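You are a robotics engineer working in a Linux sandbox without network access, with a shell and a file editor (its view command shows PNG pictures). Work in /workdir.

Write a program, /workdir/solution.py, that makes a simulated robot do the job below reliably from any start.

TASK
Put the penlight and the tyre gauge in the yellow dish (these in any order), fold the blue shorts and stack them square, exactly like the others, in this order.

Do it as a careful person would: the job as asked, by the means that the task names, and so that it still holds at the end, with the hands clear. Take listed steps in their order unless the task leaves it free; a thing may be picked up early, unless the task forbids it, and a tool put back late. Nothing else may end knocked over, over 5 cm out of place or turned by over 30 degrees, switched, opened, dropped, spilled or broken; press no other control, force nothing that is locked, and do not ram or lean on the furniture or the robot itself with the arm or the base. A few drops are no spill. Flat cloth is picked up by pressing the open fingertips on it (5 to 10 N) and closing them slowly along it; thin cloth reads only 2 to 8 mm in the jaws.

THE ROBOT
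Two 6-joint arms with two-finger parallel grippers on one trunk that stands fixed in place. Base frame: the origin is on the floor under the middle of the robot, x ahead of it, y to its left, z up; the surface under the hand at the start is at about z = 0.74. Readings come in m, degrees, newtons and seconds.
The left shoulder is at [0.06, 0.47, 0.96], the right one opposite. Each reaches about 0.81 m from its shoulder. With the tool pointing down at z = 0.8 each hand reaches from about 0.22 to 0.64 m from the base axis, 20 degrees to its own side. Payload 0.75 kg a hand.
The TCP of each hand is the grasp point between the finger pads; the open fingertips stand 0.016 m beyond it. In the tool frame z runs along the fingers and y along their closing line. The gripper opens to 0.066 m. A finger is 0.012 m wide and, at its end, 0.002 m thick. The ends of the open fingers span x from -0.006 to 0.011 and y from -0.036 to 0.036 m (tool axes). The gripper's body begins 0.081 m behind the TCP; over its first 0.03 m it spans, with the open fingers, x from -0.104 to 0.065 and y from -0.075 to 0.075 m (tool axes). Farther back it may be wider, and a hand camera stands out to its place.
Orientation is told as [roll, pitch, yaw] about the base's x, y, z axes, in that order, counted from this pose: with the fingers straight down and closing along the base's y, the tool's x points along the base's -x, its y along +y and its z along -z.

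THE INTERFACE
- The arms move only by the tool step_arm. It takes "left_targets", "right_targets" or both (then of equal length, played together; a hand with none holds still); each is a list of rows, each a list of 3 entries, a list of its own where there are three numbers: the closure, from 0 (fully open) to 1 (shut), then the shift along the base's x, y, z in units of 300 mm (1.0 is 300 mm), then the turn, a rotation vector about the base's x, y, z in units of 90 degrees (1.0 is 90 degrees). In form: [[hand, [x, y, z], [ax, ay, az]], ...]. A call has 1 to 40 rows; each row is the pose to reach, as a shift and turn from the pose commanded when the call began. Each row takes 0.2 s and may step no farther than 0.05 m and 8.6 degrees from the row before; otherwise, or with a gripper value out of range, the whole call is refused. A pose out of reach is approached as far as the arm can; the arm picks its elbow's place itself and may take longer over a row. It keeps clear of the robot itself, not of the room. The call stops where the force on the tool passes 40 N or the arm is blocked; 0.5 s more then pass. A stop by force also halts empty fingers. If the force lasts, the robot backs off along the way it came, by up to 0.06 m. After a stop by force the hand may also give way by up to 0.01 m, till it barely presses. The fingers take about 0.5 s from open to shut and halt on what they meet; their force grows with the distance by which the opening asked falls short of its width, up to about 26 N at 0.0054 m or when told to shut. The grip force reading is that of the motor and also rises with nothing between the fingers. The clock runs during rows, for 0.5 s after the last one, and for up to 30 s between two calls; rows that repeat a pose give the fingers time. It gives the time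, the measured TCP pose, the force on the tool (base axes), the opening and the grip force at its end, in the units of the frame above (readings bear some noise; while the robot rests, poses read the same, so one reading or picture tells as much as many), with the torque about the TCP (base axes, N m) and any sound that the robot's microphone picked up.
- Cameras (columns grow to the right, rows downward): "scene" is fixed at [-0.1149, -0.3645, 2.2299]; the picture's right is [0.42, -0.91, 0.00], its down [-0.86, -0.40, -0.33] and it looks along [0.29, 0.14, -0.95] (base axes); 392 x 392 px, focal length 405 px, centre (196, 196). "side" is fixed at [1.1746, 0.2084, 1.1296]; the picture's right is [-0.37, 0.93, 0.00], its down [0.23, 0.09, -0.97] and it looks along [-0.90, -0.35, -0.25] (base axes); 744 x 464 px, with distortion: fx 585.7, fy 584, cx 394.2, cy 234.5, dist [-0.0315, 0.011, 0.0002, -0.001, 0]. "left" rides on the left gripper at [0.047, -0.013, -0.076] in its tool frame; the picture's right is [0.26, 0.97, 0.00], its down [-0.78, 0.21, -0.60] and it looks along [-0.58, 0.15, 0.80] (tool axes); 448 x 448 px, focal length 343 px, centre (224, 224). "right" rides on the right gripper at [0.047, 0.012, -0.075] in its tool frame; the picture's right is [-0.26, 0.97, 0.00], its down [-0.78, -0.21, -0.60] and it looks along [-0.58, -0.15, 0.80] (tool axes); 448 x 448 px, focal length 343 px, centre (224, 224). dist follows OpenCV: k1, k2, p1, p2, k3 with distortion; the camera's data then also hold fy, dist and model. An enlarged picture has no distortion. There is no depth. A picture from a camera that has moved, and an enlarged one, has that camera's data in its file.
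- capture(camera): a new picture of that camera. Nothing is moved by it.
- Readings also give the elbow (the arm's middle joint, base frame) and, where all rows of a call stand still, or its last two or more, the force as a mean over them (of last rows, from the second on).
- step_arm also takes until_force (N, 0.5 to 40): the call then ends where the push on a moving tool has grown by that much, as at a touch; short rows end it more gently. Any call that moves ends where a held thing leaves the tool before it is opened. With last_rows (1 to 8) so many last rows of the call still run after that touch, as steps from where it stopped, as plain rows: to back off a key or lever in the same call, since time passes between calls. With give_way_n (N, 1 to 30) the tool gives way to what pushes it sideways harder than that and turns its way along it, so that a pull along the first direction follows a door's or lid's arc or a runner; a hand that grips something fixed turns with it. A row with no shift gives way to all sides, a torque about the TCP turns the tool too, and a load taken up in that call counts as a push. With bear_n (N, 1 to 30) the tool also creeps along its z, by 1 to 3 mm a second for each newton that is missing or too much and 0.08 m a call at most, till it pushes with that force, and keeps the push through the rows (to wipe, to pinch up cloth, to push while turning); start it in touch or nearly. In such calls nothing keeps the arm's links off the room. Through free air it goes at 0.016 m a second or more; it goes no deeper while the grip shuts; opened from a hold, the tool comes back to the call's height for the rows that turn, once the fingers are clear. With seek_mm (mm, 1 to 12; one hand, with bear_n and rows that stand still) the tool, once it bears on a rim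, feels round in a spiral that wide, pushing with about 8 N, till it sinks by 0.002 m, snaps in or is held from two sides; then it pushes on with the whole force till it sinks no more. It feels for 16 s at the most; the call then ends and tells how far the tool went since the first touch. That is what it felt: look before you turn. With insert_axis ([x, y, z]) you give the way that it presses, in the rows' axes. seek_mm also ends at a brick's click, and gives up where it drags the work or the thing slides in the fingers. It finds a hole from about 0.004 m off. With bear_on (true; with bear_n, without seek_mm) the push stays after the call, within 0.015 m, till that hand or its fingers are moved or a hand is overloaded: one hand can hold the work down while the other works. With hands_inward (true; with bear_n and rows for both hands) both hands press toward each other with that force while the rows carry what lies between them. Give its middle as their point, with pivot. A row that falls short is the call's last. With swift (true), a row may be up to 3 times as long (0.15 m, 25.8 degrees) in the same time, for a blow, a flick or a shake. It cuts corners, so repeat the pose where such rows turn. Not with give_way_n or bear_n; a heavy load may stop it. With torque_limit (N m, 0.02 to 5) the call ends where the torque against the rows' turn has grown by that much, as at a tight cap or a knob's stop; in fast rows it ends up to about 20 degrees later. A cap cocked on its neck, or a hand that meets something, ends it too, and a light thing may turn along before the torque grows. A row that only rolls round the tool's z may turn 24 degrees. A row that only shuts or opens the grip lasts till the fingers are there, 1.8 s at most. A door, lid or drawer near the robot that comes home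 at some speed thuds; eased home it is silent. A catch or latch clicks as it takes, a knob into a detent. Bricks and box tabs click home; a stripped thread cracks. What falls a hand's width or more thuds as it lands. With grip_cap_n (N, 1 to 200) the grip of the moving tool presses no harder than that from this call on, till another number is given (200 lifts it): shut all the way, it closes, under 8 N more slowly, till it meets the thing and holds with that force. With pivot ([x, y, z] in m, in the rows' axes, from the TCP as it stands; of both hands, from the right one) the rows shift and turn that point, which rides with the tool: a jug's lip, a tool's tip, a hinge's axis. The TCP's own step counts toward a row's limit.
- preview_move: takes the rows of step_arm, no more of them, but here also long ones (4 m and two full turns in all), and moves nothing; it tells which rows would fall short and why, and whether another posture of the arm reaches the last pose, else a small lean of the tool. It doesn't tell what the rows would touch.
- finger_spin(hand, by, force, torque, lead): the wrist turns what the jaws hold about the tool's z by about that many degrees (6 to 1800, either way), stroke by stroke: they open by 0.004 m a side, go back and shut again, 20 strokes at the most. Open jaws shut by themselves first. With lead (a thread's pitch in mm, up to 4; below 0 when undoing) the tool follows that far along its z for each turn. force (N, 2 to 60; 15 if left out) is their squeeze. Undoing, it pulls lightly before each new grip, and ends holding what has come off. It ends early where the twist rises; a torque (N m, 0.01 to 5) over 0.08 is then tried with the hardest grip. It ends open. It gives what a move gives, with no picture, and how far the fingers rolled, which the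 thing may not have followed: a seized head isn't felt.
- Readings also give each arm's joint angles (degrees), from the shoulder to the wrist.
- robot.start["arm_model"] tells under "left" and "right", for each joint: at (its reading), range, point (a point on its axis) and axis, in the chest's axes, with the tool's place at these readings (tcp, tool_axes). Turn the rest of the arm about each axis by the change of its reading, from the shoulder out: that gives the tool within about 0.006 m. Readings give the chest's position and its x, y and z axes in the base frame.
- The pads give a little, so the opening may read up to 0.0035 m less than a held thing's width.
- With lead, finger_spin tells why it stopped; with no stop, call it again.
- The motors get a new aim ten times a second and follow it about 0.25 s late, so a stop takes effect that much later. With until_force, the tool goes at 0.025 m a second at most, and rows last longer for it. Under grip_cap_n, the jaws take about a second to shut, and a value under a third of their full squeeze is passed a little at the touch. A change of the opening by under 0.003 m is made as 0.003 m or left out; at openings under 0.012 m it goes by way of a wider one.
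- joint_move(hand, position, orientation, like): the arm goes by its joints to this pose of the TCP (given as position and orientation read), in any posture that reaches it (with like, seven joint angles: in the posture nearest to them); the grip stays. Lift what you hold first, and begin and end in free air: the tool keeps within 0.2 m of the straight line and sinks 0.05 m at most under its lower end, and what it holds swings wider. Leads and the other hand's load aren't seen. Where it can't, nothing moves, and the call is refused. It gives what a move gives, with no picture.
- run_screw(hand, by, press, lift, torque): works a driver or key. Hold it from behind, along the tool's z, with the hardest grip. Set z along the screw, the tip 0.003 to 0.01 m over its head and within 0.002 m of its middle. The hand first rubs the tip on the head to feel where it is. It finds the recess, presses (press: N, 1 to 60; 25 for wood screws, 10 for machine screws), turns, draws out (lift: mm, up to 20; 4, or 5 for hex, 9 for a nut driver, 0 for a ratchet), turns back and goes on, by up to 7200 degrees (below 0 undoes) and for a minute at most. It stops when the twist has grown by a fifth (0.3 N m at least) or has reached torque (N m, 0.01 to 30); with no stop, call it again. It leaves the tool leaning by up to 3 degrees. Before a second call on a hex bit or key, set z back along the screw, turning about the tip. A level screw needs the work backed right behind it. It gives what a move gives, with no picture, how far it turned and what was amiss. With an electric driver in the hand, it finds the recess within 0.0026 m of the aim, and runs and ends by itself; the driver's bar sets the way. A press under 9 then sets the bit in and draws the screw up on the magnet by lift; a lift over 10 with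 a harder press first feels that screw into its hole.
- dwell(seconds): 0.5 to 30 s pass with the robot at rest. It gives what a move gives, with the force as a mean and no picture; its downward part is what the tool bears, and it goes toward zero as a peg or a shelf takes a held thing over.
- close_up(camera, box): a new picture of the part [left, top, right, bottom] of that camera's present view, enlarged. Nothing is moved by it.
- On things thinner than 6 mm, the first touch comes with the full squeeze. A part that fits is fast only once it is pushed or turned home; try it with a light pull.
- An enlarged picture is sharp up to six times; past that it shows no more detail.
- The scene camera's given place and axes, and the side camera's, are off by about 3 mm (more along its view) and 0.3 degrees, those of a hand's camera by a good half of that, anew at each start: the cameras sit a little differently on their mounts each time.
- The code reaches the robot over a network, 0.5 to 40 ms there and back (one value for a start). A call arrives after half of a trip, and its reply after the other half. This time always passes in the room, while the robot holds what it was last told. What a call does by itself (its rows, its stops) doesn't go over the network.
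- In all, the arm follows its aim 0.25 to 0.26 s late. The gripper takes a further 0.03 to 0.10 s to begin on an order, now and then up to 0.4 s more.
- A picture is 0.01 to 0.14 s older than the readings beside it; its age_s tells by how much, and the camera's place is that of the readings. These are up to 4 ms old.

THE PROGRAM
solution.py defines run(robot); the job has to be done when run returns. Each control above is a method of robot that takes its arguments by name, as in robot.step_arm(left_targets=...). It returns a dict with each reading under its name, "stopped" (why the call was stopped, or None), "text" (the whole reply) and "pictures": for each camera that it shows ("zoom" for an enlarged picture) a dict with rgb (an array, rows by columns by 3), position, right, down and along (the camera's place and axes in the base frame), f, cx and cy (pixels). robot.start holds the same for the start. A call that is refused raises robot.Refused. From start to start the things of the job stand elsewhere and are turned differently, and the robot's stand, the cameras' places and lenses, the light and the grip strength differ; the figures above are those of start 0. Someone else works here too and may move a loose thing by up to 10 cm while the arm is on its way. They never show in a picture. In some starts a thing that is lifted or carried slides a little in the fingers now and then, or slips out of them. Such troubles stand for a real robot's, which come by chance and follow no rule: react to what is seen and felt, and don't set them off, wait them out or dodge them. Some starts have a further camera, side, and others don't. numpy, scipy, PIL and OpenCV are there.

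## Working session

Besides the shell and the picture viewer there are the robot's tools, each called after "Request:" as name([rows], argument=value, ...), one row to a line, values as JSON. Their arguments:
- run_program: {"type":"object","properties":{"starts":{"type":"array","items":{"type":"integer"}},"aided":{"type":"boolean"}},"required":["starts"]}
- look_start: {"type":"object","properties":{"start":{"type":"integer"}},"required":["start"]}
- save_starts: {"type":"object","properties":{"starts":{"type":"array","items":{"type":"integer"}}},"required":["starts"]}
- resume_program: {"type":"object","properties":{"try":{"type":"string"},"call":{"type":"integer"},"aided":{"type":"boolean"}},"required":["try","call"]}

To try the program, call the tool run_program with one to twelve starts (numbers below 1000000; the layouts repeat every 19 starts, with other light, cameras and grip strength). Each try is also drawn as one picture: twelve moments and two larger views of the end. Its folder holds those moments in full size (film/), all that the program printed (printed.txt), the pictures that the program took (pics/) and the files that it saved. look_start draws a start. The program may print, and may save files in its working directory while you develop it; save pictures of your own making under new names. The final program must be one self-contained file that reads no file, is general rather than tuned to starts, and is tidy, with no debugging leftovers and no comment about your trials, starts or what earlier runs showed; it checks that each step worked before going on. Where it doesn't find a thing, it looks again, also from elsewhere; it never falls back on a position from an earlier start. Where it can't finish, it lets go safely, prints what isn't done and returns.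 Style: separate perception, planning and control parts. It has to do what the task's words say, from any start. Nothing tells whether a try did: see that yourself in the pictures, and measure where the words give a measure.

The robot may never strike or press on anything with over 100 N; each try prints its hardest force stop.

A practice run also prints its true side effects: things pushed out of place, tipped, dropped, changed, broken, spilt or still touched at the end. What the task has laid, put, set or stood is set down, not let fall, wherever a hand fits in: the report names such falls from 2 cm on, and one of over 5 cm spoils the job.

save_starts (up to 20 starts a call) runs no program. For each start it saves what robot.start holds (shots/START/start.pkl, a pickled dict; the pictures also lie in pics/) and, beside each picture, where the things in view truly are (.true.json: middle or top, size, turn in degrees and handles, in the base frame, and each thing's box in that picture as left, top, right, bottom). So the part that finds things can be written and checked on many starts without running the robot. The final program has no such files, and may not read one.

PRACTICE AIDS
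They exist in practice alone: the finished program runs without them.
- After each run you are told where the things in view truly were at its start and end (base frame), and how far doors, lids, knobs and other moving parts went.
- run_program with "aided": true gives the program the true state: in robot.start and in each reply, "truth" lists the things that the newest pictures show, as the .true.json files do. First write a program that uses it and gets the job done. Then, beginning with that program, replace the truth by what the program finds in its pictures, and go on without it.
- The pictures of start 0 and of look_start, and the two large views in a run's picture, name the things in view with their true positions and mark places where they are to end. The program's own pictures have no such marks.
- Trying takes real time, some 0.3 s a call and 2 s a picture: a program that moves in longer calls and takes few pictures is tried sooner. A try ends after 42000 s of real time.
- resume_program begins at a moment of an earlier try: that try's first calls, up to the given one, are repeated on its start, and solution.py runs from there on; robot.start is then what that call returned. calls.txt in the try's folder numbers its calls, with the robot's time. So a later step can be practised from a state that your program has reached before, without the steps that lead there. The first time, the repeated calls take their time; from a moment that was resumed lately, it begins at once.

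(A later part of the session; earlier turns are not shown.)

```bash
cd /workdir && cat src/b_perception.py src/b_cloth.py
```

```text
# ----------------------------------------------------------------------------
# Perception
# ----------------------------------------------------------------------------

Box = namedtuple("Box", "frame length width")
Table = namedtuple("Table", "near left")
Look = namedtuple("Look", "colour height area reach")

LOOKS = {
    "penlight": Look("red", 0.018, 0.0005, 0.09),
    "tyre gauge": Look("green", 0.016, 0.0005, 0.09),
    "dish": Look("yellow", 0.025, 0.007, 0.14),
}
TRAY_HEIGHT = 0.045

COLOURS = {
    "blue": lambda red, green, blue: blue - red > 0.16 * (blue + 10),
    "red": lambda red, green, blue: red > 1.65 * np.maximum(green, blue) + 5,
    "green": lambda red, green, blue: green > 1.17 * np.maximum(red, blue) + 3,
    "yellow": lambda red, green, blue: (blue < 0.66 * np.minimum(red, green)) & (green > 0.6 * red) & (red > 80),
    "black": lambda red, green, blue: np.maximum(red, blue) < 70,
}


def project(picture, points):
    """Pixels (column, row) of points in the base frame, and their depths."""
    offset = np.asarray(points, float) - picture["position"]
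    depth = offset @ picture["along"]
    scale = picture["f"] / np.maximum(depth, 1e-3)
    return np.stack([picture["cx"] + scale * (offset @ picture["right"]),
                     picture["cy"] + scale * (offset @ picture["down"])], -1), depth


class TopView:
    """A picture laid out on a level plane; columns run along x and rows along y."""

    def __init__(self, picture, centre, half, z=TABLE, cell=0.002):
        self.picture, self.cell, self.z = picture, cell, z
        self.eye = np.asarray(picture["position"])
        self.centre = np.asarray(centre, float)[:2]
        self.origin = self.centre - half
        steps = np.arange(int(2 * half / cell) + 1) * cell
        xs, ys = np.meshgrid(self.origin[0] + steps, self.origin[1] + steps)
        self.points = np.stack([xs, ys], -1)
        pixels, depth = project(picture, np.stack([xs, ys, np.full_like(xs, z)], -1))
        pixels = (pixels - 0.5).astype(np.float32)
        rows, columns = picture["rgb"].shape[:2]
        self.seen = (depth > 0.02) & (pixels >= 0).all(-1) & (pixels <= (columns - 1, rows - 1)).all(-1)
        self.rgb = cv2.remap(picture["rgb"].astype(np.float32), pixels, None, cv2.INTER_LINEAR,
                             borderMode=cv2.BORDER_REPLICATE)
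        self.channels = np.moveaxis(cv2.GaussianBlur(self.rgb, (0, 0), 0.8), -1, 0)

    def world(self, pixels):
        return self.origin + np.asarray(pixels, float) * self.cell

    def pixels(self, points):
        return (np.asarray(points, float)[..., :2] - self.origin) / self.cell

    def sample(self, image, points):
        columns, rows = np.moveaxis(np.clip(np.rint(self.pixels(points)).astype(int), 0, len(image) - 1), -1, 0)
        return image[rows, columns]

    def coloured(self, colour):
        return COLOURS[colour](*self.channels) & self.seen

    def warmth(self):
        red, _, blue = self.channels
        return (red - blue) / (red + blue + 10)

    def within(self, point, radius):
        return np.linalg.norm(self.points - np.asarray(point)[:2], axis=-1) < radius

    def grown(self, mask, margin):
        """The mask, widened by a margin or narrowed by a negative one."""
        if margin < 0:
            return ndimage.distance_transform_edt(mask) * self.cell > -margin
        return ndimage.distance_transform_edt(~mask) * self.cell <= margin if mask.any() else mask

    def area(self, mask):
        return mask.sum() * self.cell ** 2

    def beneath(self, depth):
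        """Where the points at this depth under the plane appear."""
        return self.points + (self.eye[:2] - self.points) * depth / (self.eye[2] - self.z + depth)

    def behind(self, z):
        """What the view's points hide, or show, on the plane at another height."""
        return self.points + (self.points - self.eye[:2]) * (self.z - z) / (self.eye[2] - self.z)

    def top_face(self, mask, height):
        """The silhouette of an upright thing without the sides that the camera sees."""
        return mask & self.sample(mask | ~self.seen, self.beneath(height))

    def box(self, mask):
        """The smallest rectangle round a patch, headed along its length."""
        centre, sides, angle = cv2.minAreaRect(np.argwhere(mask)[:, ::-1].astype(np.float32))
        frame = Frame(self.world(centre), wrapped(angle + (90 if sides[1] > sides[0] else 0), 180))
        return Box(frame, (max(sides) + 1) * self.cell, (min(sides) + 1) * self.cell)


def largest_patch(mask):
    labels, count = ndimage.label(mask)
    return labels == 1 + np.argmax(np.bincount(labels.ravel())[1:]) if count else mask


def fit_outline(view, mask, corners, guesses, hidden=None):
    """The frame in which an outline best matches a patch, and the mean distance between their edges."""
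    clear = view.grown(view.seen if hidden is None else view.seen & ~hidden, -3 * view.cell)
    edge = (mask ^ ndimage.binary_erosion(mask)) & clear
    if not edge.any():
        return guesses[0], np.inf
    gaps = ndimage.distance_transform_edt(~edge) * view.cell * np.where(mask, -1, 1) - view.cell / 2
    outline = along_outline(corners)
    middle = outline.mean(axis=0)

    def misfit(pose, shown):
        points = Frame(pose[:2], pose[2] * 500).world(outline[shown] - middle)
        return ndimage.map_coordinates(gaps, view.pixels(points).T[::-1], order=1, mode="nearest")

    def refined(frame):
        for _ in range(3):
            shown = view.sample(clear, frame.world(outline))
            if shown.sum() < 10:
                return frame, np.inf
            guess = np.array([*frame.world(middle), frame.angle / 500])
            fit = optimize.least_squares(lambda pose: np.append(misfit(pose, shown), 0.3 * (pose - guess)), guess,
                                         loss="soft_l1", f_scale=0.003, x_scale=0.01, max_nfev=25)
            frame = Frame(Frame(fit.x[:2], fit.x[2] * 500).world(-middle), wrapped(fit.x[2] * 500))
        return frame, float(np.abs(fit.fun).mean())

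    return min(map(refined, guesses), key=lambda result: result[1])


def table_patch(view):
    """The table's top, with all that stands on it, and the warmth of its colour."""
    warmth, brightness = view.warmth(), view.channels[0]
    ahead = view.seen & view.within((0.55, 0.0), 0.35) & (warmth > 0.04)
    usual = np.median(warmth[ahead])
    bare = view.seen & (np.abs(warmth - usual) < 0.5 * usual) & (brightness > 0.6 * np.median(brightness[ahead]))
    bare = largest_patch(view.grown(bare, -0.015))
    hull = cv2.convexHull(np.argwhere(view.grown(bare, 0.015))[:, ::-1].astype(np.int32))
    return cv2.fillConvexPoly(np.zeros(bare.shape, np.uint8), hull, 1) > 0, usual


def find_thing(view, name, allowed=True):
    """The rectangle round a thing that is known by its colour, or None."""
    look = LOOKS[name]
    mask = view.coloured(look.colour) & allowed
    mask = mask & largest_patch(view.grown(mask, 0.006))
    mask = view.top_face(ndimage.binary_fill_holes(mask), look.height if name == "dish" else 0.0)
    if mask.sum() < 3:
        return None
    box = view.box(mask)
    return box if box.length * box.width > look.area and box.length < 1.5 * look.reach else None


def refind_dish(view, dish):
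    """The dish's frame from the hand that holds a thing over it, or None if it has gone."""
    hidden = view.coloured("black") | view.coloured("red") | ndimage.binary_fill_holes(view.coloured("green"))
    shown = view.seen & ~view.grown(hidden, 0.002)
    yellow = view.coloured("yellow") & shown
    evidence = np.where(yellow, 1.0, -1.0 * shown).astype(np.float32)
    pull = 0.002 * np.linalg.norm(view.points - dish.frame.origin, axis=-1) / view.cell ** 2
    scores = []
    for turn in np.arange(-15, 16, 3.0):
        local = Frame(view.centre, dish.frame.angle + turn).local(view.points)
        inside = (np.abs(local) < (dish.length / 2, dish.width / 2)).all(axis=-1).astype(np.float32)
        score = cv2.filter2D(evidence, -1, inside, borderType=cv2.BORDER_CONSTANT) - pull
        scores.append((score.max(), Frame(view.points.reshape(-1, 2)[np.argmax(score)], dish.frame.angle + turn)))
    score, frame = max(scores, key=lambda entry: entry[0])
    return frame if view.area(yellow) > 0.0012 and score > 0.5 * yellow.sum() - pull.max() / 2 else None


def find_tray(view, table_warmth, on_table, known=None):
    """The rectangle of the tray's rim, or None."""
    grey = view.seen & on_table & (view.warmth() < 0.6 * table_warmth)
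    core = largest_patch(view.grown(ndimage.binary_fill_holes(view.grown(grey, 0.004)), -0.03))
    if not core.any():
        return None
    rim = view.top_face(view.grown(core, 0.026) | ~on_table, TRAY_HEIGHT) & view.grown(core, 0.03)
    box = view.box(rim)
    if known:
        corners = rectangle(known.length, known.width)
        box = known._replace(frame=fit_outline(view, rim, corners, [box.frame], view.grown(~on_table, 0.01))[0])
    return box if 0.15 < box.width < box.length < 0.4 else None


class Cameras:
    def __init__(self, robot):
        self.robot = robot
        self.scene = self.picture("scene")

    def picture(self, camera):
        return self.robot.capture(camera=camera)["pictures"][camera]

    def overview(self):
        return TopView(self.picture("scene"), (0.6, 0.0), 1.1, TABLE + 0.01, 0.004)

    def top_view(self, centre, half, z=TABLE, cell=0.002):
        """The surroundings of a point, from an enlarged scene picture."""
        middle, depth = project(self.scene, at(centre, z))
        size = np.array(self.scene["rgb"].shape[1::-1])
        reach = min(half * self.scene["f"] / depth, size.min() // 2)
        middle = np.clip(middle, reach, size - reach)
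        box = [int(value) for value in (*(middle - reach), *(middle + reach))]
        return TopView(self.robot.close_up(camera="scene", box=box)["pictures"]["zoom"], centre, half, z, cell)

    def hand_view(self, hand, centre, half, z=TABLE, cell=0.001):
        return TopView(self.picture(hand), centre, half, z, cell)


Tip = namedtuple("Tip", "point inward sharpness")


def cloth_tips(view, cloth, bare, radius=0.022):
    """Corners of the cloth's silhouette that stand out over bare ground."""
    size = int(radius / view.cell)
    disk = cv2.getStructuringElement(cv2.MORPH_ELLIPSE, (2 * size + 1,) * 2).astype(np.float32)
    cloth = view.grown(view.grown(cloth, -0.003), 0.003)
    share = cv2.filter2D((bare & ~cloth).astype(np.float32), -1, disk / disk.sum())
    share *= cloth & ~ndimage.binary_erosion(cloth)
    peaks = (share > 0.53) & (share < 0.8) & (share == ndimage.maximum_filter(share, 2 * size))
    return [Tip(point, unit(view.points[cloth & view.within(point, radius)].mean(axis=0) - point), sharpness)
            for point, sharpness in zip(view.points[peaks], share[peaks])]


def tip_near(view, point, radius=0.03):
    """The cloth's corner close to where it is expected, or None."""
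    cloth = view.coloured("blue")
    tips = cloth_tips(view, cloth, view.seen & ~view.coloured("black"), 0.016)
    tips = [tip for tip in tips if distance(tip.point, point) < radius]
    return max(tips, key=lambda tip: tip.sharpness - 4 * distance(tip.point, point), default=None)


def run_end(view, mask, start, way, longest):
    """How far a patch goes on from a point in it."""
    steps = np.arange(0, longest, view.cell)
    inside = view.sample(mask, start + steps[:, None] * way)
    return longest if inside.all() else steps[np.argmin(inside)]


def inner_hem_corners(view, cloth, guess):
    """The corners of the left and right leg beside the gap between them, or None."""
    brightness = view.channels[2]
    size = int(0.014 / view.cell) | 1
    cloth = cloth & (brightness > 0.68 * ndimage.grey_closing(brightness, (size, size)))
    cloth = view.grown(view.grown(cloth, -0.003), 0.003)
    local = guess.local(view.points)
    across = cv2.morphologyEx(cloth.astype(np.uint8), cv2.MORPH_CLOSE, np.ones((int(0.08 / view.cell) | 1, 1), np.uint8),
                              borderType=cv2.BORDER_CONSTANT, borderValue=0) > 0
    gap = across & ~cloth & view.seen & (np.abs(local[..., 1]) < 0.08) & (np.abs(local[..., 0]) < 0.14)
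    labels, count = ndimage.label(ndimage.binary_dilation(gap))
    patches = [gap & (labels == label) for label in range(1, count + 1)]
    gap = max(patches, key=lambda patch: np.ptp(local[patch][:, 0]), default=None)
    if gap is None or np.ptp(local[gap][:, 0]) < 0.015:
        return None
    points = local[gap]
    end = points[:, 0].max()
    mouth = points[np.abs(points[:, 0] - max(end - 0.018, points[:, 0].min())) < 0.004]
    corners = []
    for side, edge in ((1, mouth[:, 1].max()), (-1, mouth[:, 1].min())):
        start = guess.world((mouth[0, 0], edge + side * 0.013))
        corners.append(guess.world((mouth[0, 0] + run_end(view, cloth, start, direction(guess.angle), 0.06), edge)))
    return np.array(corners)


def fit_garment(view, mask, outline, angles, hidden=None):
    """Fits an outline to a patch of cloth, trying it at several headings."""
    centre = view.points[mask].mean(axis=0)
    middle = along_outline(outline).mean(axis=0)
    return fit_outline(view, mask, outline, [Frame(Frame(centre, angle).world(-middle), angle) for angle in angles], hidden)
```

```bash
cd /workdir && cat src/c_control.py src/d_things.py
```

```text
# ----------------------------------------------------------------------------
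# Control
# ----------------------------------------------------------------------------

ROW_STEP, ROW_TURN = 0.048, 8.0
SHUT = 1.0


def closure_for(opening):
    return float(np.clip(1 - opening / FULL_OPENING, 0, 1))


class Arms:
    """Moves the arms through absolute poses and keeps track of what they were told."""

    def __init__(self, robot):
        self.robot = robot
        self.readings = robot.start if "left_position" in robot.start else robot.dwell(seconds=0.5)
        self.aim = {hand: Goal(self.position(hand), self.axes(hand), closure_for(self.opening(hand))) for hand in HANDS}

    def position(self, hand):
        return np.array(self.readings[hand + "_position"])

    def axes(self, hand):
        return Rotation.from_euler("xyz", self.readings[hand + "_orientation"], degrees=True).as_matrix() @ DOWN

    def force(self, hand):
        return np.array(self.readings[hand + "_contact_force"])

    def opening(self, hand):
        return self.readings[hand + "_opening"]

    def grip_force(self, hand):
        return self.readings[hand + "_grip_force"]

    def error(self, hand):
        return self.position(hand) - self.aim[hand].position

    def move(self, *waypoints, step=ROW_STEP, hold=0, **options):
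        """Goes through waypoints, each a Goal per hand. Tells whether the last was reached."""
        hands = [hand for hand in HANDS if any(hand in waypoint for waypoint in waypoints)]
        rows = [{hand: self.aim[hand] for hand in hands}]
        for waypoint in waypoints:
            rows += self._rows_between(rows[-1], waypoint, step)
        rows = rows[1:] + rows[-1:] * hold
        return all(self._play(rows[first:first + 40], options) for first in range(0, len(rows), 40))

    @staticmethod
    def _rows_between(start, waypoint, step):
        end = {hand: Goal(*(old if new is None else new for old, new in zip(goal, waypoint.get(hand, Goal()))))
               for hand, goal in start.items()}
        shift = {hand: np.asarray(end[hand].position) - start[hand].position for hand in start}
        turn = {hand: Rotation.from_matrix(end[hand].axes @ start[hand].axes.T).as_rotvec() for hand in start}
        count = max(int(np.ceil(max(np.linalg.norm(shift[hand]) / step,
                                    np.degrees(np.linalg.norm(turn[hand])) / ROW_TURN, 1))) for hand in start)
        return [{hand: Goal(goal.position + share * shift[hand],
                            Rotation.from_rotvec(share * turn[hand]).as_matrix() @ goal.axes,
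                            goal.closure + share * (end[hand].closure - goal.closure))
                 for hand, goal in start.items()} for share in np.arange(1, count + 1) / count]

    def _play(self, rows, options):
        targets = {}
        for hand in rows[0]:
            origin = self.aim[hand]
            targets[hand + "_targets"] = [
                [float(np.clip(row[hand].closure, 0, 1)), ((row[hand].position - origin.position) / 0.3).tolist(),
                 (Rotation.from_matrix(row[hand].axes @ origin.axes.T).as_rotvec() / (np.pi / 2)).tolist()]
                for row in rows]
        self.readings = self.robot.step_arm(**targets, **options)
        reached = not self.readings["stopped"] and "out of reach" not in self.readings["text"]
        for hand, goal in rows[-1].items():
            self.aim[hand] = goal if reached else Goal(self.position(hand), self.axes(hand), goal.closure)
        return reached

    def orient(self, positions, options):
        """Picks orientations for some hands that keep them clear of each other and of a hand that holds still."""
        still = {hand: self.aim[hand] for hand in HANDS if hand not in options}
        return choose_orientations({**positions, **{hand: aim.position for hand, aim in still.items()}},
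                                   {**options, **{hand: (aim.axes[None], np.zeros(1)) for hand, aim in still.items()}})

    def carry(self, *places, **options):
        """Goes through places, each a (position, yaw[, lean]) per hand, leaning the tool as the reach demands."""
        waypoints, before = [], {hand: self.aim[hand].axes for hand in HANDS}
        for place in places:
            positions = {hand: np.array(wish[0], float) for hand, wish in place.items()}
            before = self.orient(positions, {
                hand: carry_options(hand, positions[hand], *wish[1:], before=before[hand]) for hand, wish in place.items()})
            waypoints.append({hand: Goal(positions[hand], before[hand]) for hand in place})
        return self.move(*waypoints, **options)

    def travel(self, goals, height=TABLE + 0.16):
        """Takes hands to poses by way of free air."""
        if all(distance(self.aim[hand].position, goal.position) < 0.07
               and angle_between(self.aim[hand].axes, goal.axes) < 60 for hand, goal in goals.items()):
            return self.move(goals)
        ways = {hand: poses_along(hand, self.aim[hand], goal, arc(hand, self.aim[hand].position, goal.position), height)
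                for hand, goal in goals.items()}
        return self.move(*(dict(zip(ways, poses)) for poses in zip(*ways.values())))

    def shift(self, offsets, closure=None, **options):
        return self.move({hand: Goal(self.aim[hand].position + offset, None, closure)
                          for hand, offset in offsets.items()}, **options)

    def set_closure(self, hands, *closures, **options):
        return self.move(*({hand: Goal(closure=closure) for hand in hands} for closure in closures), **options)

    def withdraw(self, hands, height=0.07):
        """Draws the hands back along their fingers."""
        return self.shift({hand: -height * self.aim[hand].axes[:, 2] + 0.02 * UP for hand in hands})

    def park(self, hands=HANDS):
        """Swings empty hands out of the scene camera's view of the table."""
        places = {hand: SHOULDER[hand] + (0.05, 0.26 * SIDE[hand], 0.04) for hand in hands}
        goals = {hand: Goal(place, tool_axes(45.0 * SIDE[hand])) for hand, place in places.items()
                 if distance(self.aim[hand].position, place) > 0.03}
        if goals:
            self.travel(goals)


Pinch = namedtuple("Pinch", "point line opening freedom", defaults=(0.045, 40))


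class Hands:
    """Takes hold of things and of cloth, and lets them go."""

    PRESS = 9.0
    GRIP = 28.0

    def __init__(self, arms):
        self.arms = arms
        self.yaw_offset = {}

    def hover(self, pinches, later_turn=0.0, height=0.04, setback=0.0):
        """Brings the fingers over the points, closing along the lines."""
        arms = self.arms
        axes = arms.orient({hand: pinch.point + FINGERTIP * UP for hand, pinch in pinches.items()}, {
            hand: pinch_options(hand, pinch.point, pinch.line, pinch.freedom, later_turn) for hand, pinch in pinches.items()})
        goals = {}
        for hand, pinch in pinches.items():
            self.yaw_offset[hand] = wrapped(yaw_of(axes[hand]) - pinch.line)
            position = pinch.point + height * UP + axes[hand] @ (setback, 0, -FINGERTIP)
            goals[hand] = Goal(position, axes[hand], None if pinch.opening is None else closure_for(pinch.opening))
        return arms.travel(goals)

    def tool_place(self, hand, point):
        """Where the tool stands when its fingertips are at a point."""
        return point - FINGERTIP * self.arms.axes(hand)[:, 2]

    def lower(self, hand, point, clear=0.035):
        """Takes the fingertips to a point from straight above, or until they touch; tells how far above it they end."""
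        arms, place = self.arms, self.tool_place(hand, point)
        for _ in range(3):
            offset = place + clear * UP - arms.position(hand)
            if np.linalg.norm(offset) < 0.003 or not arms.shift({hand: offset}):
                break
        for _ in range(3):
            offset = place - arms.position(hand)
            if offset[2] > -0.002 or arms.force(hand)[2] > 6 or not arms.shift({hand: offset}, step=0.015):
                break
        return arms.position(hand)[2] - place[2]

    def shut(self, hands):
        if not self.arms.set_closure(hands, SHUT, grip_cap_n=self.GRIP):
            self.arms.set_closure(hands, SHUT)

    def let_go(self, hand, margin=0.008):
        """Opens just enough to free a thing and rises off it."""
        self.arms.set_closure([hand], closure_for(self.arms.opening(hand) + margin))
        self.arms.withdraw([hand])

    def press(self, points):
        """Presses the fingertips on the cloth."""
        arms = self.arms
        stiffness = {hand: np.interp(distance(point, SHOULDER[hand]), [0.35, 0.5, 0.7], [1800, 1200, 550])
                     for hand, point in points.items()}
        aim = {hand: self.tool_place(hand, point) - arms.error(hand) * [0.7, 0.7, 0] - self.PRESS / stiffness[hand] * UP
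               for hand, point in points.items()}
        arms.move({hand: Goal(aim[hand] + 0.018 * UP) for hand in aim}, {hand: Goal(aim[hand]) for hand in aim}, step=0.02)
        for _ in range(3):
            missing = {hand: self.PRESS + 1 - arms.force(hand)[2] for hand in aim}
            if max(missing.values()) < 4:
                break
            arms.shift({hand: -np.clip(missing[hand] / stiffness[hand], 0, 0.015) * UP for hand in aim})

    def pinch(self, points):
        """Gathers cloth under the hovering fingers and tells whether every hand holds some."""
        self.press(points)
        self.shut(points)
        self.arms.move({hand: Goal(self.tool_place(hand, point) + 0.025 * UP) for hand, point in points.items()}, step=0.02)
        self.tighten(points)
        return all(map(self.holds_cloth, points))

    def holds_cloth(self, hand):
        return 0.001 < self.arms.opening(hand) < 0.025

    def holds_thing(self, hand):
        return 0.012 < self.arms.opening(hand) < 0.036

    def tighten(self, hands):
        weak = [hand for hand in hands if self.holds_cloth(hand) and self.arms.grip_force(hand) < 15]
        if weak:
            self.arms.set_closure(weak, 0.95, SHUT)

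    def span(self):
        return float(np.linalg.norm(self.arms.position("left") - self.arms.position("right")))

    def stretch(self, longest, pull=7.5):
        """Moves the hands apart until the cloth is taut, and gives the span."""
        arms = self.arms
        while self.span() < longest:
            apart = unit(arms.position("left") - arms.position("right"))
            if (arms.force("right") - arms.force("left")) @ apart / 2 > pull:
                break
            if not arms.shift({hand: 0.012 * SIDE[hand] * apart for hand in HANDS}):
                break
        return self.span()

    def release(self, hands, opening=0.045):
        self.arms.set_closure(hands, closure_for(opening))
        self.arms.withdraw(hands, 0.06)


# ----------------------------------------------------------------------------
# The job: finding things, and the rigid ones
# ----------------------------------------------------------------------------

class Workplace:
    """The robot at the table, and where things were last seen."""

    def __init__(self, robot):
        self.arms = Arms(robot)
        self.hands = Hands(self.arms)
        self.arms.park()
        self.cameras = Cameras(robot)
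        self.survey = self.cameras.overview()
        self.top, self.warmth = table_patch(self.survey)
        corners = self.survey.points[self.top]
        self.table = Table(near=np.percentile(corners[:, 0], 0.2) + 0.005, left=np.percentile(corners[:, 1], 99.8))
        self.last_seen = {}
        self.tray = None

    def on_table(self, view):
        return self.survey.sample(self.top, view.behind(self.survey.z))

    def look_for(self, name):
        """Finds a small thing: where it was last, then all over the table, then from the hands."""
        self.arms.park()
        z = TABLE + LOOKS[name].height
        patch = largest_patch(self.survey.coloured(LOOKS[name].colour) & self.top)
        hint = self.last_seen.get(name, self.survey.points[patch].mean(axis=0) if patch.any() else None)
        tiles = [(self.table.near + x, self.table.left - y) for x in (0.22, 0.6) for y in (0.3, 0.7, 1.1)]
        for centre, half in [(hint, 0.16)] * (hint is not None) + [(tile, 0.3) for tile in tiles]:
            view = self.cameras.top_view(centre, half, z)
            box = find_thing(view, name, self.on_table(view))
            if box and np.abs(box.frame.origin - view.centre).max() > half - box.length:
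                box = find_thing(self.cameras.top_view(box.frame.origin, 0.16, z), name)
            if box:
                self.last_seen[name] = box.frame.origin
                return box
        return self.search_by_hand(name, tiles[:3])

    def search_by_hand(self, name, places):
        for place in places:
            hand = "left" if place[1] > 0 else "right"
            position = at((0.22, place[1]), TABLE + 0.36)
            self.arms.travel({hand: Goal(position, tool_axes(0.0, 10.0, 180.0))})
            view = self.cameras.hand_view(hand, place, 0.3, TABLE + LOOKS[name].height, 0.002)
            box = find_thing(view, name, self.on_table(view))
            self.arms.park()
            if box:
                return box
        raise Setback(f"the {name} is not to be seen")

    def look_at_tray(self):
        self.arms.park()
        for _ in range(2):
            view = self.cameras.overview()
            grey = view.grown(self.top & view.seen & (view.warmth() < 0.6 * self.warmth), -0.04)
            grey = largest_patch(grey & (view.points[..., 1] > self.table.left - 0.6))
            if grey.any():
                view = self.cameras.top_view(view.points[grey].mean(axis=0), 0.27, TABLE + TRAY_HEIGHT)
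                box = find_tray(view, self.warmth, self.on_table(view), self.tray)
                if box:
                    self.tray = box
                    return box
        raise Setback("the tray is not to be seen")


class Tidier:
    """Puts the small things in the dish and shifts the tray."""

    CARRY_HEIGHT = TABLE + 0.045

    def __init__(self, workplace):
        self.workplace = workplace
        self.arms, self.hands, self.cameras = workplace.arms, workplace.hands, workplace.cameras

    def put_in_dish(self, name, other):
        """Works on until the thing is seen in the dish; the left hand passes on what the right cannot reach."""
        for _ in range(8):
            thing, dish, neighbour = map(self.workplace.look_for, (name, "dish", other))
            if lies_in(thing, dish):
                return
            hand = picking_hand(thing)
            if self.pick_up(hand, name, thing.frame):
                relay = relay_place(self.workplace.table, self.workplace.tray, neighbour)
                if hand == "left":
                    self.set_down(hand, relay)
                else:
                    self.lay_in(dish, place_in_dish(dish, neighbour), relay)
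            self.workplace.last_seen[name] = self.arms.position(hand)[:2]
        raise Setback(f"the {name} does not get into the dish")

    def pick_up(self, hand, name, frame):
        for _ in range(3):
            self.hands.hover({hand: Pinch(at(frame.origin, TABLE), frame.angle + 90, 0.052, 0)}, height=0.06, setback=0.025)
            seen = find_thing(self.cameras.hand_view(hand, frame.origin, 0.16, TABLE + LOOKS[name].height), name)
            if seen is None:
                return False
            moved = distance(seen.frame.origin, frame.origin) > 0.022 or abs(wrapped(seen.frame.angle - frame.angle, 180)) > 12
            frame = seen.frame
            if not moved:
                break
        if not moved and self.hands.lower(hand, at(frame.origin, TABLE - 0.001)) < 0.012:
            self.hands.shut([hand])
            if self.hands.holds_thing(hand):
                self.arms.shift({hand: 0.05 * UP}, step=0.025)
                if self.hands.holds_thing(hand):
                    return True
        self.hands.let_go(hand)
        return False

    def carry(self, hand, frame):
        """Carries the held thing low over the table to a place, and tells whether it is still held."""
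        arms = self.arms
        point = at(frame.origin, self.CARRY_HEIGHT)
        axes = arms.orient({hand: point}, {hand: pinch_options(hand, point, frame.angle + 90, 0)})[hand]
        goal = Goal(point - FINGERTIP * axes[:, 2], axes)
        points = way_past(self.workplace.tray, arms.aim[hand].position, goal.position)
        poses = poses_along(hand, arms.aim[hand], goal, points, goal.position[2] + 0.005)
        if arms.move(*({hand: pose} for pose in poses)) and self.hands.holds_thing(hand):
            return True
        if self.hands.holds_thing(hand):
            self.hands.lower(hand, at(arms.position(hand), TABLE + 0.004))
        self.hands.let_go(hand)
        return False

    def set_down(self, hand, frame):
        if self.carry(hand, frame):
            self.hands.lower(hand, at(frame.origin, TABLE + 0.003))
            self.hands.let_go(hand, 0.025)

    def lay_in(self, dish, offset, relay):
        """Lays the held thing in the dish, or back on the table if the dish has gone."""
        for _ in range(3):
            if not self.carry("right", Frame(dish.frame.world(offset), dish.frame.angle)):
                return
            view = self.cameras.hand_view("right", dish.frame.origin, 0.15, TABLE + LOOKS["dish"].height, 0.0015)
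            frame = refind_dish(view, dish)
            if frame is None:
                break
            if distance(frame.origin, dish.frame.origin) < 0.025 and abs(frame.angle - dish.frame.angle) < 10:
                across = dish.frame.local(frame.origin) * (0, 1)
                self.hands.lower("right", at(dish.frame.world(offset + across), TABLE + 0.009))
                return self.hands.let_go("right")
            dish = dish._replace(frame=frame)
        self.set_down("right", relay)

    def slide_tray(self, goal):
        """Slides the tray to a place by its left wall."""
        for _ in range(3):
            tray = self.workplace.look_at_tray()
            if distance(tray.frame.origin, goal) < 0.025:
                return
            wall = at(tray.frame.world((0, tray.width / 2)), TABLE + TRAY_HEIGHT - 0.018)
            self.hands.hover({"left": Pinch(wall, tray.frame.angle + 90, 0.036, 0)}, height=0.06)
            if self.hands.lower("left", wall) < 0.01:
                self.hands.shut(["left"])
                if self.arms.opening("left") > 0.0008:
                    self.arms.shift({"left": at(goal - tray.frame.origin, 0.003)}, step=0.025)
            self.hands.let_go("left", 0.025)
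        raise Setback("the tray does not slide to its place")
```

```bash
cd /workdir && cat src/d_tshorts.py; for f in dbg.py ids.py e13.py wrap.py ft13.py fake.py lib.py ed.py rows.py; do echo "#### $f"; cat dev/$f; done
```

```text
# ----------------------------------------------------------------------------
# The job: the shorts
# ----------------------------------------------------------------------------

class Folder:
    """Shakes the shorts out, folds them twice and stacks them."""

    def __init__(self, workplace):
        self.workplace = workplace
        self.arms, self.hands, self.cameras = workplace.arms, workplace.hands, workplace.cameras
        self.near = max(workplace.table.near + 0.03, 0.26)
        self.look_at_pile()

    # Looking

    def look_at_pile(self):
        self.arms.park()
        view = self.cameras.overview()
        dish = self.workplace.last_seen["dish"]
        patch = largest_patch(view.coloured("blue") & self.workplace.top & (view.points[..., 1] < dish[1] + 0.3))
        if view.area(patch) < 0.02:
            raise Setback("the pile is not to be seen")
        self.pile_view = view = self.cameras.top_view(view.points[patch].mean(axis=0), 0.27, PILE_TOP)
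        self.pile_mask = largest_patch(view.coloured("blue") & self.workplace.on_table(view))
        face = view.top_face(self.pile_mask, PILE_TOP - TABLE - 0.01)
        self.pile, _ = fit_garment(view, face, FOLDED, (-20, 0, 20))

    def cloth_in(self, view):
        """The shorts in a scene view, and the pile's silhouette, against which they do not show."""
        pile = self.pile_view.sample(self.pile_view.grown(self.pile_mask, 0.004), view.behind(self.pile_view.z))
        return largest_patch(view.coloured("blue") & ~pile & self.workplace.on_table(view)), pile

    def middle(self):
        """The middle of the free table between pile and tray."""
        tray = self.workplace.tray
        corners = tray.frame.world(rectangle(tray.length, tray.width))
        return (self.pile.world(FOLDED)[:, 1].max() + corners[:, 1].min()) / 2

    # Shaking out

    def pinch_tip(self, hand, tip, z, inset, line, freedom):
        """Pinches a corner of the cloth, placed more exactly by the hand's own camera."""
        self.hands.hover({hand: Pinch(at(tip.point + inset * tip.inward, z), line, 0.045, freedom)}, height=0.05)
        seen = tip_near(self.cameras.hand_view(hand, tip.point, 0.07, z + 0.005), tip.point)
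        if seen and self.hands.pinch({hand: at(seen.point + inset * tip.inward, z)}):
            return True
        self.hands.release([hand])
        return False

    def take_corner_from_tray(self):
        for _ in range(4):
            tray = self.workplace.look_at_tray()
            view = self.cameras.top_view(tray.frame.origin, 0.2, TABLE + 0.012, 0.0012)
            cloth = largest_patch(view.coloured("blue"))
            tips = cloth_tips(view, cloth, view.seen, 0.014)
            if tips:
                tip = max(tips, key=lambda tip: tray.frame.local(tip.point) @ (-0.35, 1))
                tip = tip._replace(inward=unit(view.points[cloth].mean(axis=0) - tip.point))
                if self.pinch_tip("left", tip, TABLE + 0.007, 0.026, tray.frame.angle + 90, 10):
                    return
        raise Setback("the shorts do not come out of the tray")

    def trail_from_corner(self, twist):
        """Lets the shorts hang from the left hand and draws them sideways onto the table."""
        x = max(0.34, self.workplace.table.near + 0.05)
        start = SHOULDER["left"][1] - np.sqrt(0.63 ** 2 - (x - SHOULDER["left"][0]) ** 2)
        end = leftmost_reach(x + 0.13, 0.685) + 0.08

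        def place(position, lean):
            return {"left": (position, bearing("left", position) + twist, (lean, bearing("left", position)))}

        self.arms.carry(place((x, start, TABLE + 0.63), 85), hold=3)
        self.arms.carry(place((x, start + 0.02, TABLE + 0.53), 60), place((x + 0.01, end, TABLE + 0.285), 0))

    def second_corner(self):
        """The waistband's other end, where it lies free beyond the trailing cloth, or None."""
        hand = self.arms.position("left")
        view = self.cameras.top_view(hand[:2] + (0.08, -0.08), 0.18, TABLE + 0.01, 0.0015)
        tips = [tip for tip in cloth_tips(view, view.coloured("blue"), view.warmth() > 0.4 * self.workplace.warmth)
                if 0.285 < np.linalg.norm(at(tip.point, view.z) - hand) < 0.345 and tip.point[0] > hand[0] + 0.04
                and distance(tip.point, SHOULDER["right"]) < 0.73]
        return max(tips, key=lambda tip: tip.sharpness, default=None)

    def spread_waistband(self):
        """From a hold on one end of the waistband to a taut hold on both; gives the span."""
        arms, hands = self.arms, self.hands
        arms.carry({"left": (at(arms.position("left"), TABLE + 0.36), yaw_of(arms.aim["left"].axes))})
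        hands.tighten(["left"])
        arms.carry({"left": ((0.5, 0.25, TABLE + 0.65), -25, (60, -25))})
        for twist in (15, 60, -40, -100, 15, 160, 35, -20):
            if not hands.holds_cloth("left"):
                break
            self.trail_from_corner(twist)
            tip = self.second_corner()
            if tip and self.pinch_tip("right", tip, TABLE + 0.004, 0.017, heading(tip.inward) - 35, 40):
                arms.carry({hand: ((0.45, 0.14 * SIDE[hand], TABLE + 0.51), -20 * SIDE[hand]) for hand in HANDS})
                hands.tighten(HANDS)
                span = hands.stretch(0.38)
                self.cameras.picture("scene")
                if 0.30 < span < 0.37 and all(map(hands.holds_cloth, HANDS)):
                    return span
                arms.set_closure(["right"], closure_for(0.045))
            arms.park(["right"])
        raise Setback("the waistband is not found")

    def lay_flat(self, span):
        """Lays the shorts down with their waist at the table's edge, and gives its middle."""
        frame = Frame(np.array([self.near, np.clip(self.middle(), -0.07, 0.08)]), 0.0)
        extent = min(0.36, farthest_reach(abs(frame.origin[1]) - span / 2, 0.74) - self.near - 0.03)
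        self.arms.carry(*two_handed(frame, span / 2, pleated_lay(extent), {"left": -20, "right": 20}))
        ends = [self.arms.position(hand) + FINGERTIP * self.arms.axes(hand)[:, 2] for hand in HANDS]
        self.hands.release(HANDS)
        self.arms.park()
        return Frame((ends[0] + ends[1])[:2] / 2, heading(ends[0] - ends[1]) - 90), extent

    # Folding lengthwise

    def hems_from_above(self, guess):
        view = self.cameras.top_view(guess.origin - (0.1, 0), 0.3, TABLE + 0.005)
        return inner_hem_corners(view, self.cloth_in(view)[0], guess)

    def take_waist_middle(self, waist):
        point = at(waist.origin, TABLE + 0.004)
        for _ in range(2):
            self.hands.hover({"left": Pinch(point, waist.angle + 90, 0.045, 15)}, -90, height=0.05)
            view = self.cameras.hand_view("left", point, 0.08, TABLE + 0.008)
            ahead = direction(waist.angle)
            edge = 0.04 - run_end(view, view.coloured("blue"), point[:2] + 0.04 * ahead, -ahead, 0.08)
            if abs(edge + 0.016) < 0.02:
                point = point + at((edge + 0.016) * ahead, 0)
            if self.hands.pinch({"left": point}):
                return point[:2]
            self.hands.release(["left"])
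        raise Setback("the waistband's middle is not caught")

    def draw_hems_near(self, neck, corners):
        """Lifts the waist until the hems are well within the right hand's reach."""
        yaw = yaw_of(self.arms.aim["left"].axes)
        hems = corners.mean(axis=0)
        wanted = min(hems[0], farthest_reach(hems[1], 0.67))
        ahead = wanted - neck[0]
        height = np.clip(np.sqrt(max(LENGTH ** 2 - ahead ** 2, 0)) * 0.4 + (LENGTH - ahead) * 0.5, 0.16, 0.32)
        self.arms.carry({"left": (at(neck, TABLE + height), yaw)}, step=0.035)
        seen = self.hems_from_above(Frame(np.array([wanted, hems[1]]), 0.0))
        return corners + (wanted - hems[0], 0) if seen is None else seen

    def take_hems(self, corners):
        """Pinches the inner corners of both legs together, first closing the gap between them."""
        arms, hands = self.arms, self.hands
        for _ in range(6):
            middle = corners.mean(axis=0)
            skew = np.clip(np.degrees(np.arctan2(corners[1, 0] - corners[0, 0], 0.06)), -30, 30)
            point = at(middle - (0.018, 0), TABLE + 0.004)
            hands.hover({"right": Pinch(point, 90 + skew, FULL_OPENING, 20)}, -90, height=0.05)
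            view = self.cameras.hand_view("right", middle, 0.1, TABLE + 0.005)
            seen = inner_hem_corners(view, view.coloured("blue"), Frame(middle, 0.0))
            corners = corners if seen is None else seen
            if distance(corners.mean(axis=0), middle) > 0.025:
                continue
            gap = corners[0, 1] - corners[1, 1]
            point = at(corners.mean(axis=0) - (0.018, 0), TABLE + 0.004)
            if gap > 0.022:
                hands.press({"right": point})
                arms.set_closure(["right"], closure_for(FULL_OPENING + 0.008 - gap))
                arms.move({"right": Goal(hands.tool_place("right", point) + 0.05 * UP)})
                corners = corners.mean(axis=0) + [(0, 0.004), (0, -0.004)]
            elif hands.pinch({"right": point}):
                return
            else:
                hands.release(["right"])
        raise Setback("the legs' hems are not caught")

    def halve(self, waist, extent):
        """Lifts the shorts by their centre line and lays them down doubled, across the table."""
        arms, hands = self.arms, self.hands
        corners = self.hems_from_above(Frame(waist.world((extent, 0)), 0.0))
        if corners is None:
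            raise Setback("the shorts do not lie flat")
        neck = self.take_waist_middle(waist)
        self.take_hems(self.draw_hems_near(neck, corners))
        self.cameras.picture("scene")
        yaws = {hand: wrapped(yaw_of(arms.aim[hand].axes) - 90) for hand in HANDS}
        line = self.near + 0.02
        y = np.clip(self.middle(), -0.07, leftmost_reach(line + 0.235, 0.7) + 0.05)
        centre = np.array([max(0.45, line + 0.15), y])
        arms.carry(*(two_handed(Frame(centre, angle), half, [(0, height, 0)], yaws)[0]
                     for angle, half, height in ((65, 0.16, 0.26), (35, 0.18, 0.32), (0, 0.19, 0.33))))
        hands.tighten(HANDS)
        span = hands.stretch(0.45)
        arms.carry(*two_handed(Frame(np.array([line, y]), 0.0), span / 2,
                               [(0.33, 0.31, 0), (0.30, 0.26, 0), (0.04, 0.06, 15), (0, 0.028, 20)], yaws))
        hands.release(HANDS)
        arms.park()
        return np.array([line + 0.12, y])

    # Folding across

    def look_at_halved(self, centre):
        view = self.cameras.top_view(centre, 0.33, TABLE + 0.01)
        cloth, pile = self.cloth_in(view)
        frame, misfit = fit_garment(view, cloth, HALVED, (-90,), pile)
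        return view, cloth, frame, misfit

    def fold_across(self, centre):
        """Lifts the halved shorts by both ends of the cross fold and lays them down beside the pile."""
        arms, hands = self.arms, self.hands
        view, cloth, strip, misfit = self.look_at_halved(centre)
        if misfit > 0.012:
            raise Setback("the shorts are not halved neatly")
        across = left_of(direction(strip.angle))
        waist = 0.1 - run_end(view, cloth, strip.world((0.1, 0.1)), -direction(strip.angle), 0.15)
        inside = strip.world((waist + FOLDED[1, 0] - 0.004, 0.13))
        points = {hand: inside - SIDE[hand] * across * (run_end(view, cloth, inside, -SIDE[hand] * across, 0.18) - 0.021)
                  for hand in HANDS}
        hands.hover({hand: Pinch(at(points[hand], TABLE + 0.007), strip.angle, 0.056, 60) for hand in HANDS}, -90, height=0.05)
        for hand in HANDS:
            self.cameras.picture(hand)
        if not hands.pinch({hand: at(points[hand], TABLE + 0.007) for hand in HANDS}):
            raise Setback("the cross fold is not caught")
        yaws = {hand: yaw_of(arms.aim[hand].axes) - strip.angle - 180 for hand in HANDS}
        half = distance(*points.values()) / 2
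        lay = self.pack_place()
        middle = (points["left"] + points["right"]) / 2
        arms.carry(*(two_handed(Frame(middle + (ahead, 0), angle), half, [(0, height, 0)], yaws)[0]
                     for ahead, angle, height in ((0, 90, 0.2), (0.015, 75, 0.31), (0.045, 45, 0.32), (0.09, 0, 0.32))))
        half = hands.stretch(0.28) / 2
        arms.carry(*two_handed(lay, half, [(0.32, 0.30, 0), (0.30, 0.25, 0), (0.05, 0.06, 10), (0, 0.032, 10)], yaws))
        return lay, half, yaws

    def pack_place(self):
        y = np.clip(self.pile.world(FOLDED)[:, 1].max() + 0.2, -0.06, 0.08)
        return Frame(np.array([np.clip(self.pile.origin[0], self.near + 0.04, 0.42), y]), 0.0)

    # Stacking

    def tow(self, lay, half, yaws):
        """Slides the pack into line with both hands, then drags it onto the pile by its right corner."""
        arms = self.arms
        inset = 0.012
        held = np.array([inset, -2 * half - inset])
        start, path = plan_tow(self.pile, held, lay)
        arms.carry(*two_handed(Frame(start.world((inset, -half - inset)), start.angle), half, [(0, 0.032, 10)], yaws), step=0.025)
        self.hands.release(["left"])
        arms.park(["left"])
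        self.cameras.top_view(start.world((0.13, -0.13)), 0.3, TABLE + 0.012)
        grip, places = start.world(held), []
        for count, point in enumerate(path, 1):
            trail, _ = towed(grip, start.angle + TRAIL_HEADING, path[:count])
            height = PILE_TOP + (0.03 if count == len(path) else 0.055)
            places.append({"right": (at(point, height), yaws["right"] + trail - TRAIL_HEADING)})
        arms.shift({"right": 0.03 * UP})
        arms.carry(*places, step=0.03)
        self.hands.release(["right"])
        arms.park()
        self.cameras.top_view(self.pile.world((0.13, -0.13)), 0.27, PILE_TOP)
#### dbg.py

import time,pickle
np.set_printoptions(precision=3,suppress=True,linewidth=200)
LOG=open('log.txt','w',buffering=1); T0=time.time()
def log(*a): print(*a,file=LOG)
class Spy:
    "robot wrapper that keeps the truth"
    def __init__(s,r): s._r=r; s.start=r.start; s.Refused=r.Refused; s.truth={}; s.keep(r.start); s.n=0; s.last=None
    def keep(s,r):
        for t in sorted(r.get('truth') or [],key=lambda t:t.get('centre',[0,0,0])[2]): s.truth[t['name']]=t
    def __getattr__(s,n):
        def f(**k):
            r=getattr(s._r,n)(**k); s.n+=1
            if n in('capture','close_up'):
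                s.keep(r); t=next((t for t in r.get('truth') or [] if t['name']=='blue shorts'),None)
                log(f'#{s.n} {n} {k.get("camera")}',*(('cloth',np.array(t['own_corners']).round(3).tolist(),'neck',t['neck'],'open',t['lies_open'],'top',t['top_z']) if t and k.get('camera') in('scene',) and t['own_corners']!=s.last else ())); s.last=t['own_corners'] if t and k.get('camera')=='scene' else s.last
            return r
        return f
    def cloth(s):
        t=s.truth['blue shorts']; return (*np.array(t['own_corners']),np.array(t['neck']))
_play=Arms._play
def play(s,rows,options):
    import sys
    ok=_play(s,rows,options); f=sys._getframe(1); names=[]
    while f and len(names)<2:
        if f.f_code.co_name not in('<genexpr>','move','shift','carry','set_closure','play','travel','settle'): names.append(f.f_code.co_name)
        f=f.f_back
    o=f"#{s.robot.n} [{s.readings['clock']:.1f} rt{time.time()-T0:.0f}] {'<'.join(names)}"
    for h in rows[0]: o+=f" | {h[0]} {s.position(h)} e{np.round((s.position(h)-rows[-1][h].position)*1000).astype(int)} F{np.round(s.force(h)).astype(int)} o{s.opening(h)} g{s.grip_force(h):.0f} y{yaw_of(s.axes(h)):.0f} t{np.degrees(np.arccos(-s.axes(h)[2,2])):.0f}"
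    log(o)
    for l in s.readings['text'].split('\n'):
        if not l.startswith(('clock','left_','right_','chest','left joints','right joints','stops so far')): log('    >>',l.replace('out of reach, approached as far as the arm can','OOR')[:130])
    return ok
Arms._play=play
def cover(p,P,r=0.04):
    v=TopView(p,P,r,P[2]); return v.coloured('blue')[np.linalg.norm(v.points-P[:2],axis=-1)<r].mean()

def _show(v):
    if isinstance(v,Box): return f'Box({_show(v.frame)} {v.length:.3f}x{v.width:.3f})'
    if isinstance(v,Frame): return f'F({np.asarray(v.origin)} {v.angle:.1f})'
    if isinstance(v,tuple): return '('+', '.join(map(_show,v))+')'
    if isinstance(v,float): return f'{v:.3f}'
    if isinstance(v,np.ndarray) and v.size>12: return 'arr'
    if isinstance(v,np.ndarray): return str(v.round(3).tolist())
    return str(v)
def spy_on(*names):
    for n in names:
        def w(*a,_f=globals()[n],_n=n,**k):
            v=_f(*a,**k); log('   =',_n,*[x for x in a if isinstance(x,str)],_show(v)); return v
        globals()[n]=w
spy_on('find_thing','refind_dish','find_tray')
#### ids.py
IDS={405.3: 0, 307.9: 1, 344.2: 2, 273.0: 3, 291.2: 4, 346.9: 5, 303.9: 6, 283.8: 7, 267.1: 8, 300.0: 9, 302.7: 10, 312.3: 11, 274.3: 12, 330.0: 13, 273.8: 14, 272.1: 15, 279.9: 16, 412.6: 17, 278.9: 18}
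#### e13.py
spy_on('tip_near','inner_hem_corners','fit_garment','plan_tow')
def main(r):
    w=Workplace(r); t=Tidier(w); log('TABLE',w.table,w.warmth); home=w.look_at_tray()
    t.put_in_dish('penlight','tyre gauge'); t.put_in_dish('tyre gauge','penlight')
    goal=tray_aside(w.table,w.look_at_tray())
    if goal is not None: t.slide_tray(goal)
    f=Folder(w); log('STAGE corner'); f.take_corner_from_tray(); span=f.spread_waistband(); log('SPAN',span)
    waist,extent=f.lay_flat(span); log('STAGE flat',waist,extent); c=f.halve(waist,extent); log('STAGE halved')
    x=f.fold_across(c); log('STAGE packed',x); f.tow(*x); log('STAGE towed',f.pile)
    if 'side' in r.start['pictures']: w.cameras.picture('side')
#### wrap.py

def run(robot):
    import traceback
    try: main(Spy(robot))
    except Exception as e:
        log(traceback.format_exc()); print('ERR',repr(e)[:100])
#### ft13.py
exec(open('/workdir/dev/fake.py').read())
import pickle; PILES=pickle.load(open('/workdir/dev/piles.pkl','rb'))
TR={2:(.665,.421,-2),4:(.6,.48,8),8:(.64,.48,0),13:(.645,.47,-6)}
for i in range(19):
    f=Fake(i); r=Spy(f); log('=====',i); T=truth(i); w=Workplace(r); w.last_seen['dish']=np.array(T['yellow dish inside']['top'][:2])
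    t=T.get('grey laundry tray'); t=(*t['centre'][:2],t['yaw']) if t else TR[i]; tray=Box(Frame(np.array(t[:2]),t[2]),.3,.23); g=tray_aside(w.table,tray)
    if g is not None: tray=tray._replace(frame=Frame(g,t[2]))
    w.tray=tray; F=Folder(w); F.pile=Frame(*PILES[i]); a=w.arms
    tip_near=lambda v,p:Tip(p,None,1)
    try:
        F.pinch_tip('left',Tip(tray.frame.world((-0.05,0.105)),np.array([0,-1.]),1),0.747,0.026,t[2]+90,10)
        F.second_corner=lambda:Tip(a.position('left')[:2]+(0.115,-0.075),direction(160),1); w.hands.stretch=lambda l:{0.38:0.335,0.45:0.41,0.28:0.245}[l]
        span=F.spread_waistband(); waist,ext=F.lay_flat(span)
        F.hems_from_above=lambda g:g.world([(0,.015),(0,-.015)]); inner_hem_corners=lambda v,c,g:None; run_end=lambda v,m,s,way,l:{0.08:0.056,0.15:0.1,0.18:0.137}[l]
        c=F.halve(waist,ext); F.look_at_halved=lambda c:(None,None,Frame(c+(-0.135,0.22),-90.),0)
        x=F.fold_across(c); F.tow(*x); e=''
    except Exception as ex: import traceback; e=repr(ex)+str([l.name for l in traceback.extract_tb(ex.__traceback__)][1:3])
    print(i,round(f.t),g,round(F.middle(),2),waist.origin,round(ext,2),c,e)
#### fake.py
# kinematic stand-in for the robot: checks that solution.py's rows are legal and reachable
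import sys,copy,json,os
sys.path.insert(0,'/workdir/dev'); from util import load,truth,pic
os.makedirs('/tmp/fk',exist_ok=True); os.chdir('/tmp/fk')
exec(open('/workdir/solution.py').read())
class Fake:
    class Refused(Exception): pass
    def __init__(s,i):
        s.start=load(i); s.T=list({**truth(i,'side'),**truth(i)}.values()); s.start['truth']=s.T; s.r=dict(s.start); s.t=0
        s.c={h:(np.array(s.r[h+'_position']),Rotation.from_euler('xyz',s.r[h+'_orientation'],degrees=True).as_matrix()@DOWN) for h in HANDS}
    def step_arm(s,**k):
        c0=dict(s.c); n=len(k.get('left_targets') or k['right_targets']); assert n<=40; worst={}
        for i in range(n):
            for h in HANDS:
                if h+'_targets' not in k: continue
                g,d,w=k[h+'_targets'][i]; p=c0[h][0]+0.3*np.array(d); R=Rotation.from_rotvec(np.array(w)*np.pi/2).as_matrix()@c0[h][1]
                assert np.linalg.norm(p-s.c[h][0])<0.0501 and angle_between(R,s.c[h][1])<8.6
                s.c[h]=(p,R); worst[h]=min(worst.get(h,99),float(posture(h,p,R).slack))
                s.r[h+'_opening']=max(0.003,0.066*(1-g)); s.r[h+'_grip_force']=25.; s.r[h+'_position']=p; s.r[h+'_orientation']=Rotation.from_matrix(R@DOWN).as_euler('xyz',degrees=True); s.r[h+'_contact_force']=[0,-10*SIDE[h],12]
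            worst['gap']=min(worst.get('gap',99),1000*float(clearance(s.c['left'][0],s.c['left'][1][None],s.c['right'][0],s.c['right'][1][None])[0,0]))
        s.t+=0.2*n+0.5; bad={a:round(b) for a,b in worst.items() if b<0}
        return {**s.r,'clock':s.t,'stopped':None,'text':f'BAD {bad}' if bad else 'clock'}
    def capture(s,camera): return {'pictures':s.start['pictures'],'truth':s.T}
    def close_up(s,**k): return {'pictures':{'zoom':s.start['pictures']['scene']},'truth':s.T}
    def put(s,A,B,C,D,N):
        t=next(t for t in s.T if t['name']=='blue shorts'); t['own_corners']=[list(x) for x in (A,B,C,D)]; t['neck']=list(N)
    def parked(s):
        for h in HANDS: s.c[h]=(np.array([0.24,0.45*SIDE[h],1.0]),tool_axes(0.)); s.r[h+'_position']=s.c[h][0]; s.r[h+'_orientation']=[0,0,0]; s.start[h+'_position']=s.c[h][0]
        return s
#### lib.py
import sys,glob,os,json,re; sys.path.insert(0,'/workdir/dev')
from util import load,truth,grid,save,pic
for _f in ['a_geometry','a_plans']+sorted(os.path.basename(x)[:-3] for x in glob.glob('/workdir/src/b_*.py')): exec(open(f'/workdir/src/{_f}.py').read())
np.set_printoptions(precision=3,suppress=True,linewidth=200)
def show(v,mask=None,pts=(),lines=(),txt='',size=None):
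    "top view drawn with +x up, +y left"
    im=np.clip(v.rgb*(240/max(np.percentile(v.rgb,98),100)),0,255).astype(np.uint8)*v.seen[...,None].astype(np.uint8)
    if mask is not None: im[mask^ndimage.binary_erosion(mask)]=(255,255,0)
    im=np.ascontiguousarray(im.transpose(1,0,2)[::-1,::-1]); n=len(im); k=(size or n)/n
    if size: im=cv2.resize(im,(size,size),interpolation=cv2.INTER_AREA if k<1 else cv2.INTER_LINEAR)
    px=lambda p:tuple(int(round(k*(n-0.5-c))) for c in v.pixels(p)[::-1])
    C=[(255,0,0),(0,255,0),(255,0,255),(0,255,255),(255,128,0),(255,255,255)]
    for j,p in enumerate(pts):
        if p is not None:
            for q in np.atleast_2d(p): cv2.circle(im,px(q),3,C[j%6],1)
    for j,l in enumerate(lines): cv2.polylines(im,[np.array([px(p) for p in l])],True,C[j%6],1)
    cv2.putText(im,txt,(2,12),0,0.42,(255,0,0),1); return im
#### ed.py
def sub(path,a,b,cnt=1):
    path='/workdir/src/'+path; s=open(path).read(); assert a in s,(path,a[:60]); open(path,'w').write(s.replace(a,b) if cnt==0 else s.replace(a,b,cnt))
def between(path,a,b,new):
    path='/workdir/src/'+path; s=open(path).read(); i=s.index(a); j=s.index(b,i+1) if b else len(s); open(path,'w').write(s[:i]+new+s[j:])
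#### rows.py
import sys,glob,os
from util import *
# rows.py RUN size [pat] [first:last] : one row per start
run=sys.argv[1]; S=int(sys.argv[2]); pat=sys.argv[3] if len(sys.argv)>3 else '*zoom'; sl=sys.argv[4] if len(sys.argv)>4 else ':'
rows=[]
for d in [d for r in run.split(',') for d in sorted(glob.glob(f'/workdir/runs/{r}' if 'start' in r else f'/workdir/runs/{r}*'))]:
    fs=eval('[f for f in sorted(glob.glob(d+f"/pics/{pat}.png")) if not os.path.basename(f).startswith("000")]['+sl+']'); r=[]
    for f in fs:
        i=np.array(Image.open(f).convert('RGB')); k=S/max(i.shape[:2]); i=cv2.resize(i,None,fx=k,fy=k,interpolation=cv2.INTER_AREA if k<1 else cv2.INTER_CUBIC)
        i=np.clip(i*(245/max(np.percentile(i,98),120)),0,255).astype(np.uint8)
        cv2.putText(i,os.path.basename(d).replace('start','')+' '+os.path.basename(f)[:3],(3,14),0,0.5,(255,0,0),1); r.append(i)
    if r: rows.append(r)
n=max(map(len,rows)); save(grid([i for r in rows for i in r+[r[0]*0]*(n-len(r))],n),'a')
```

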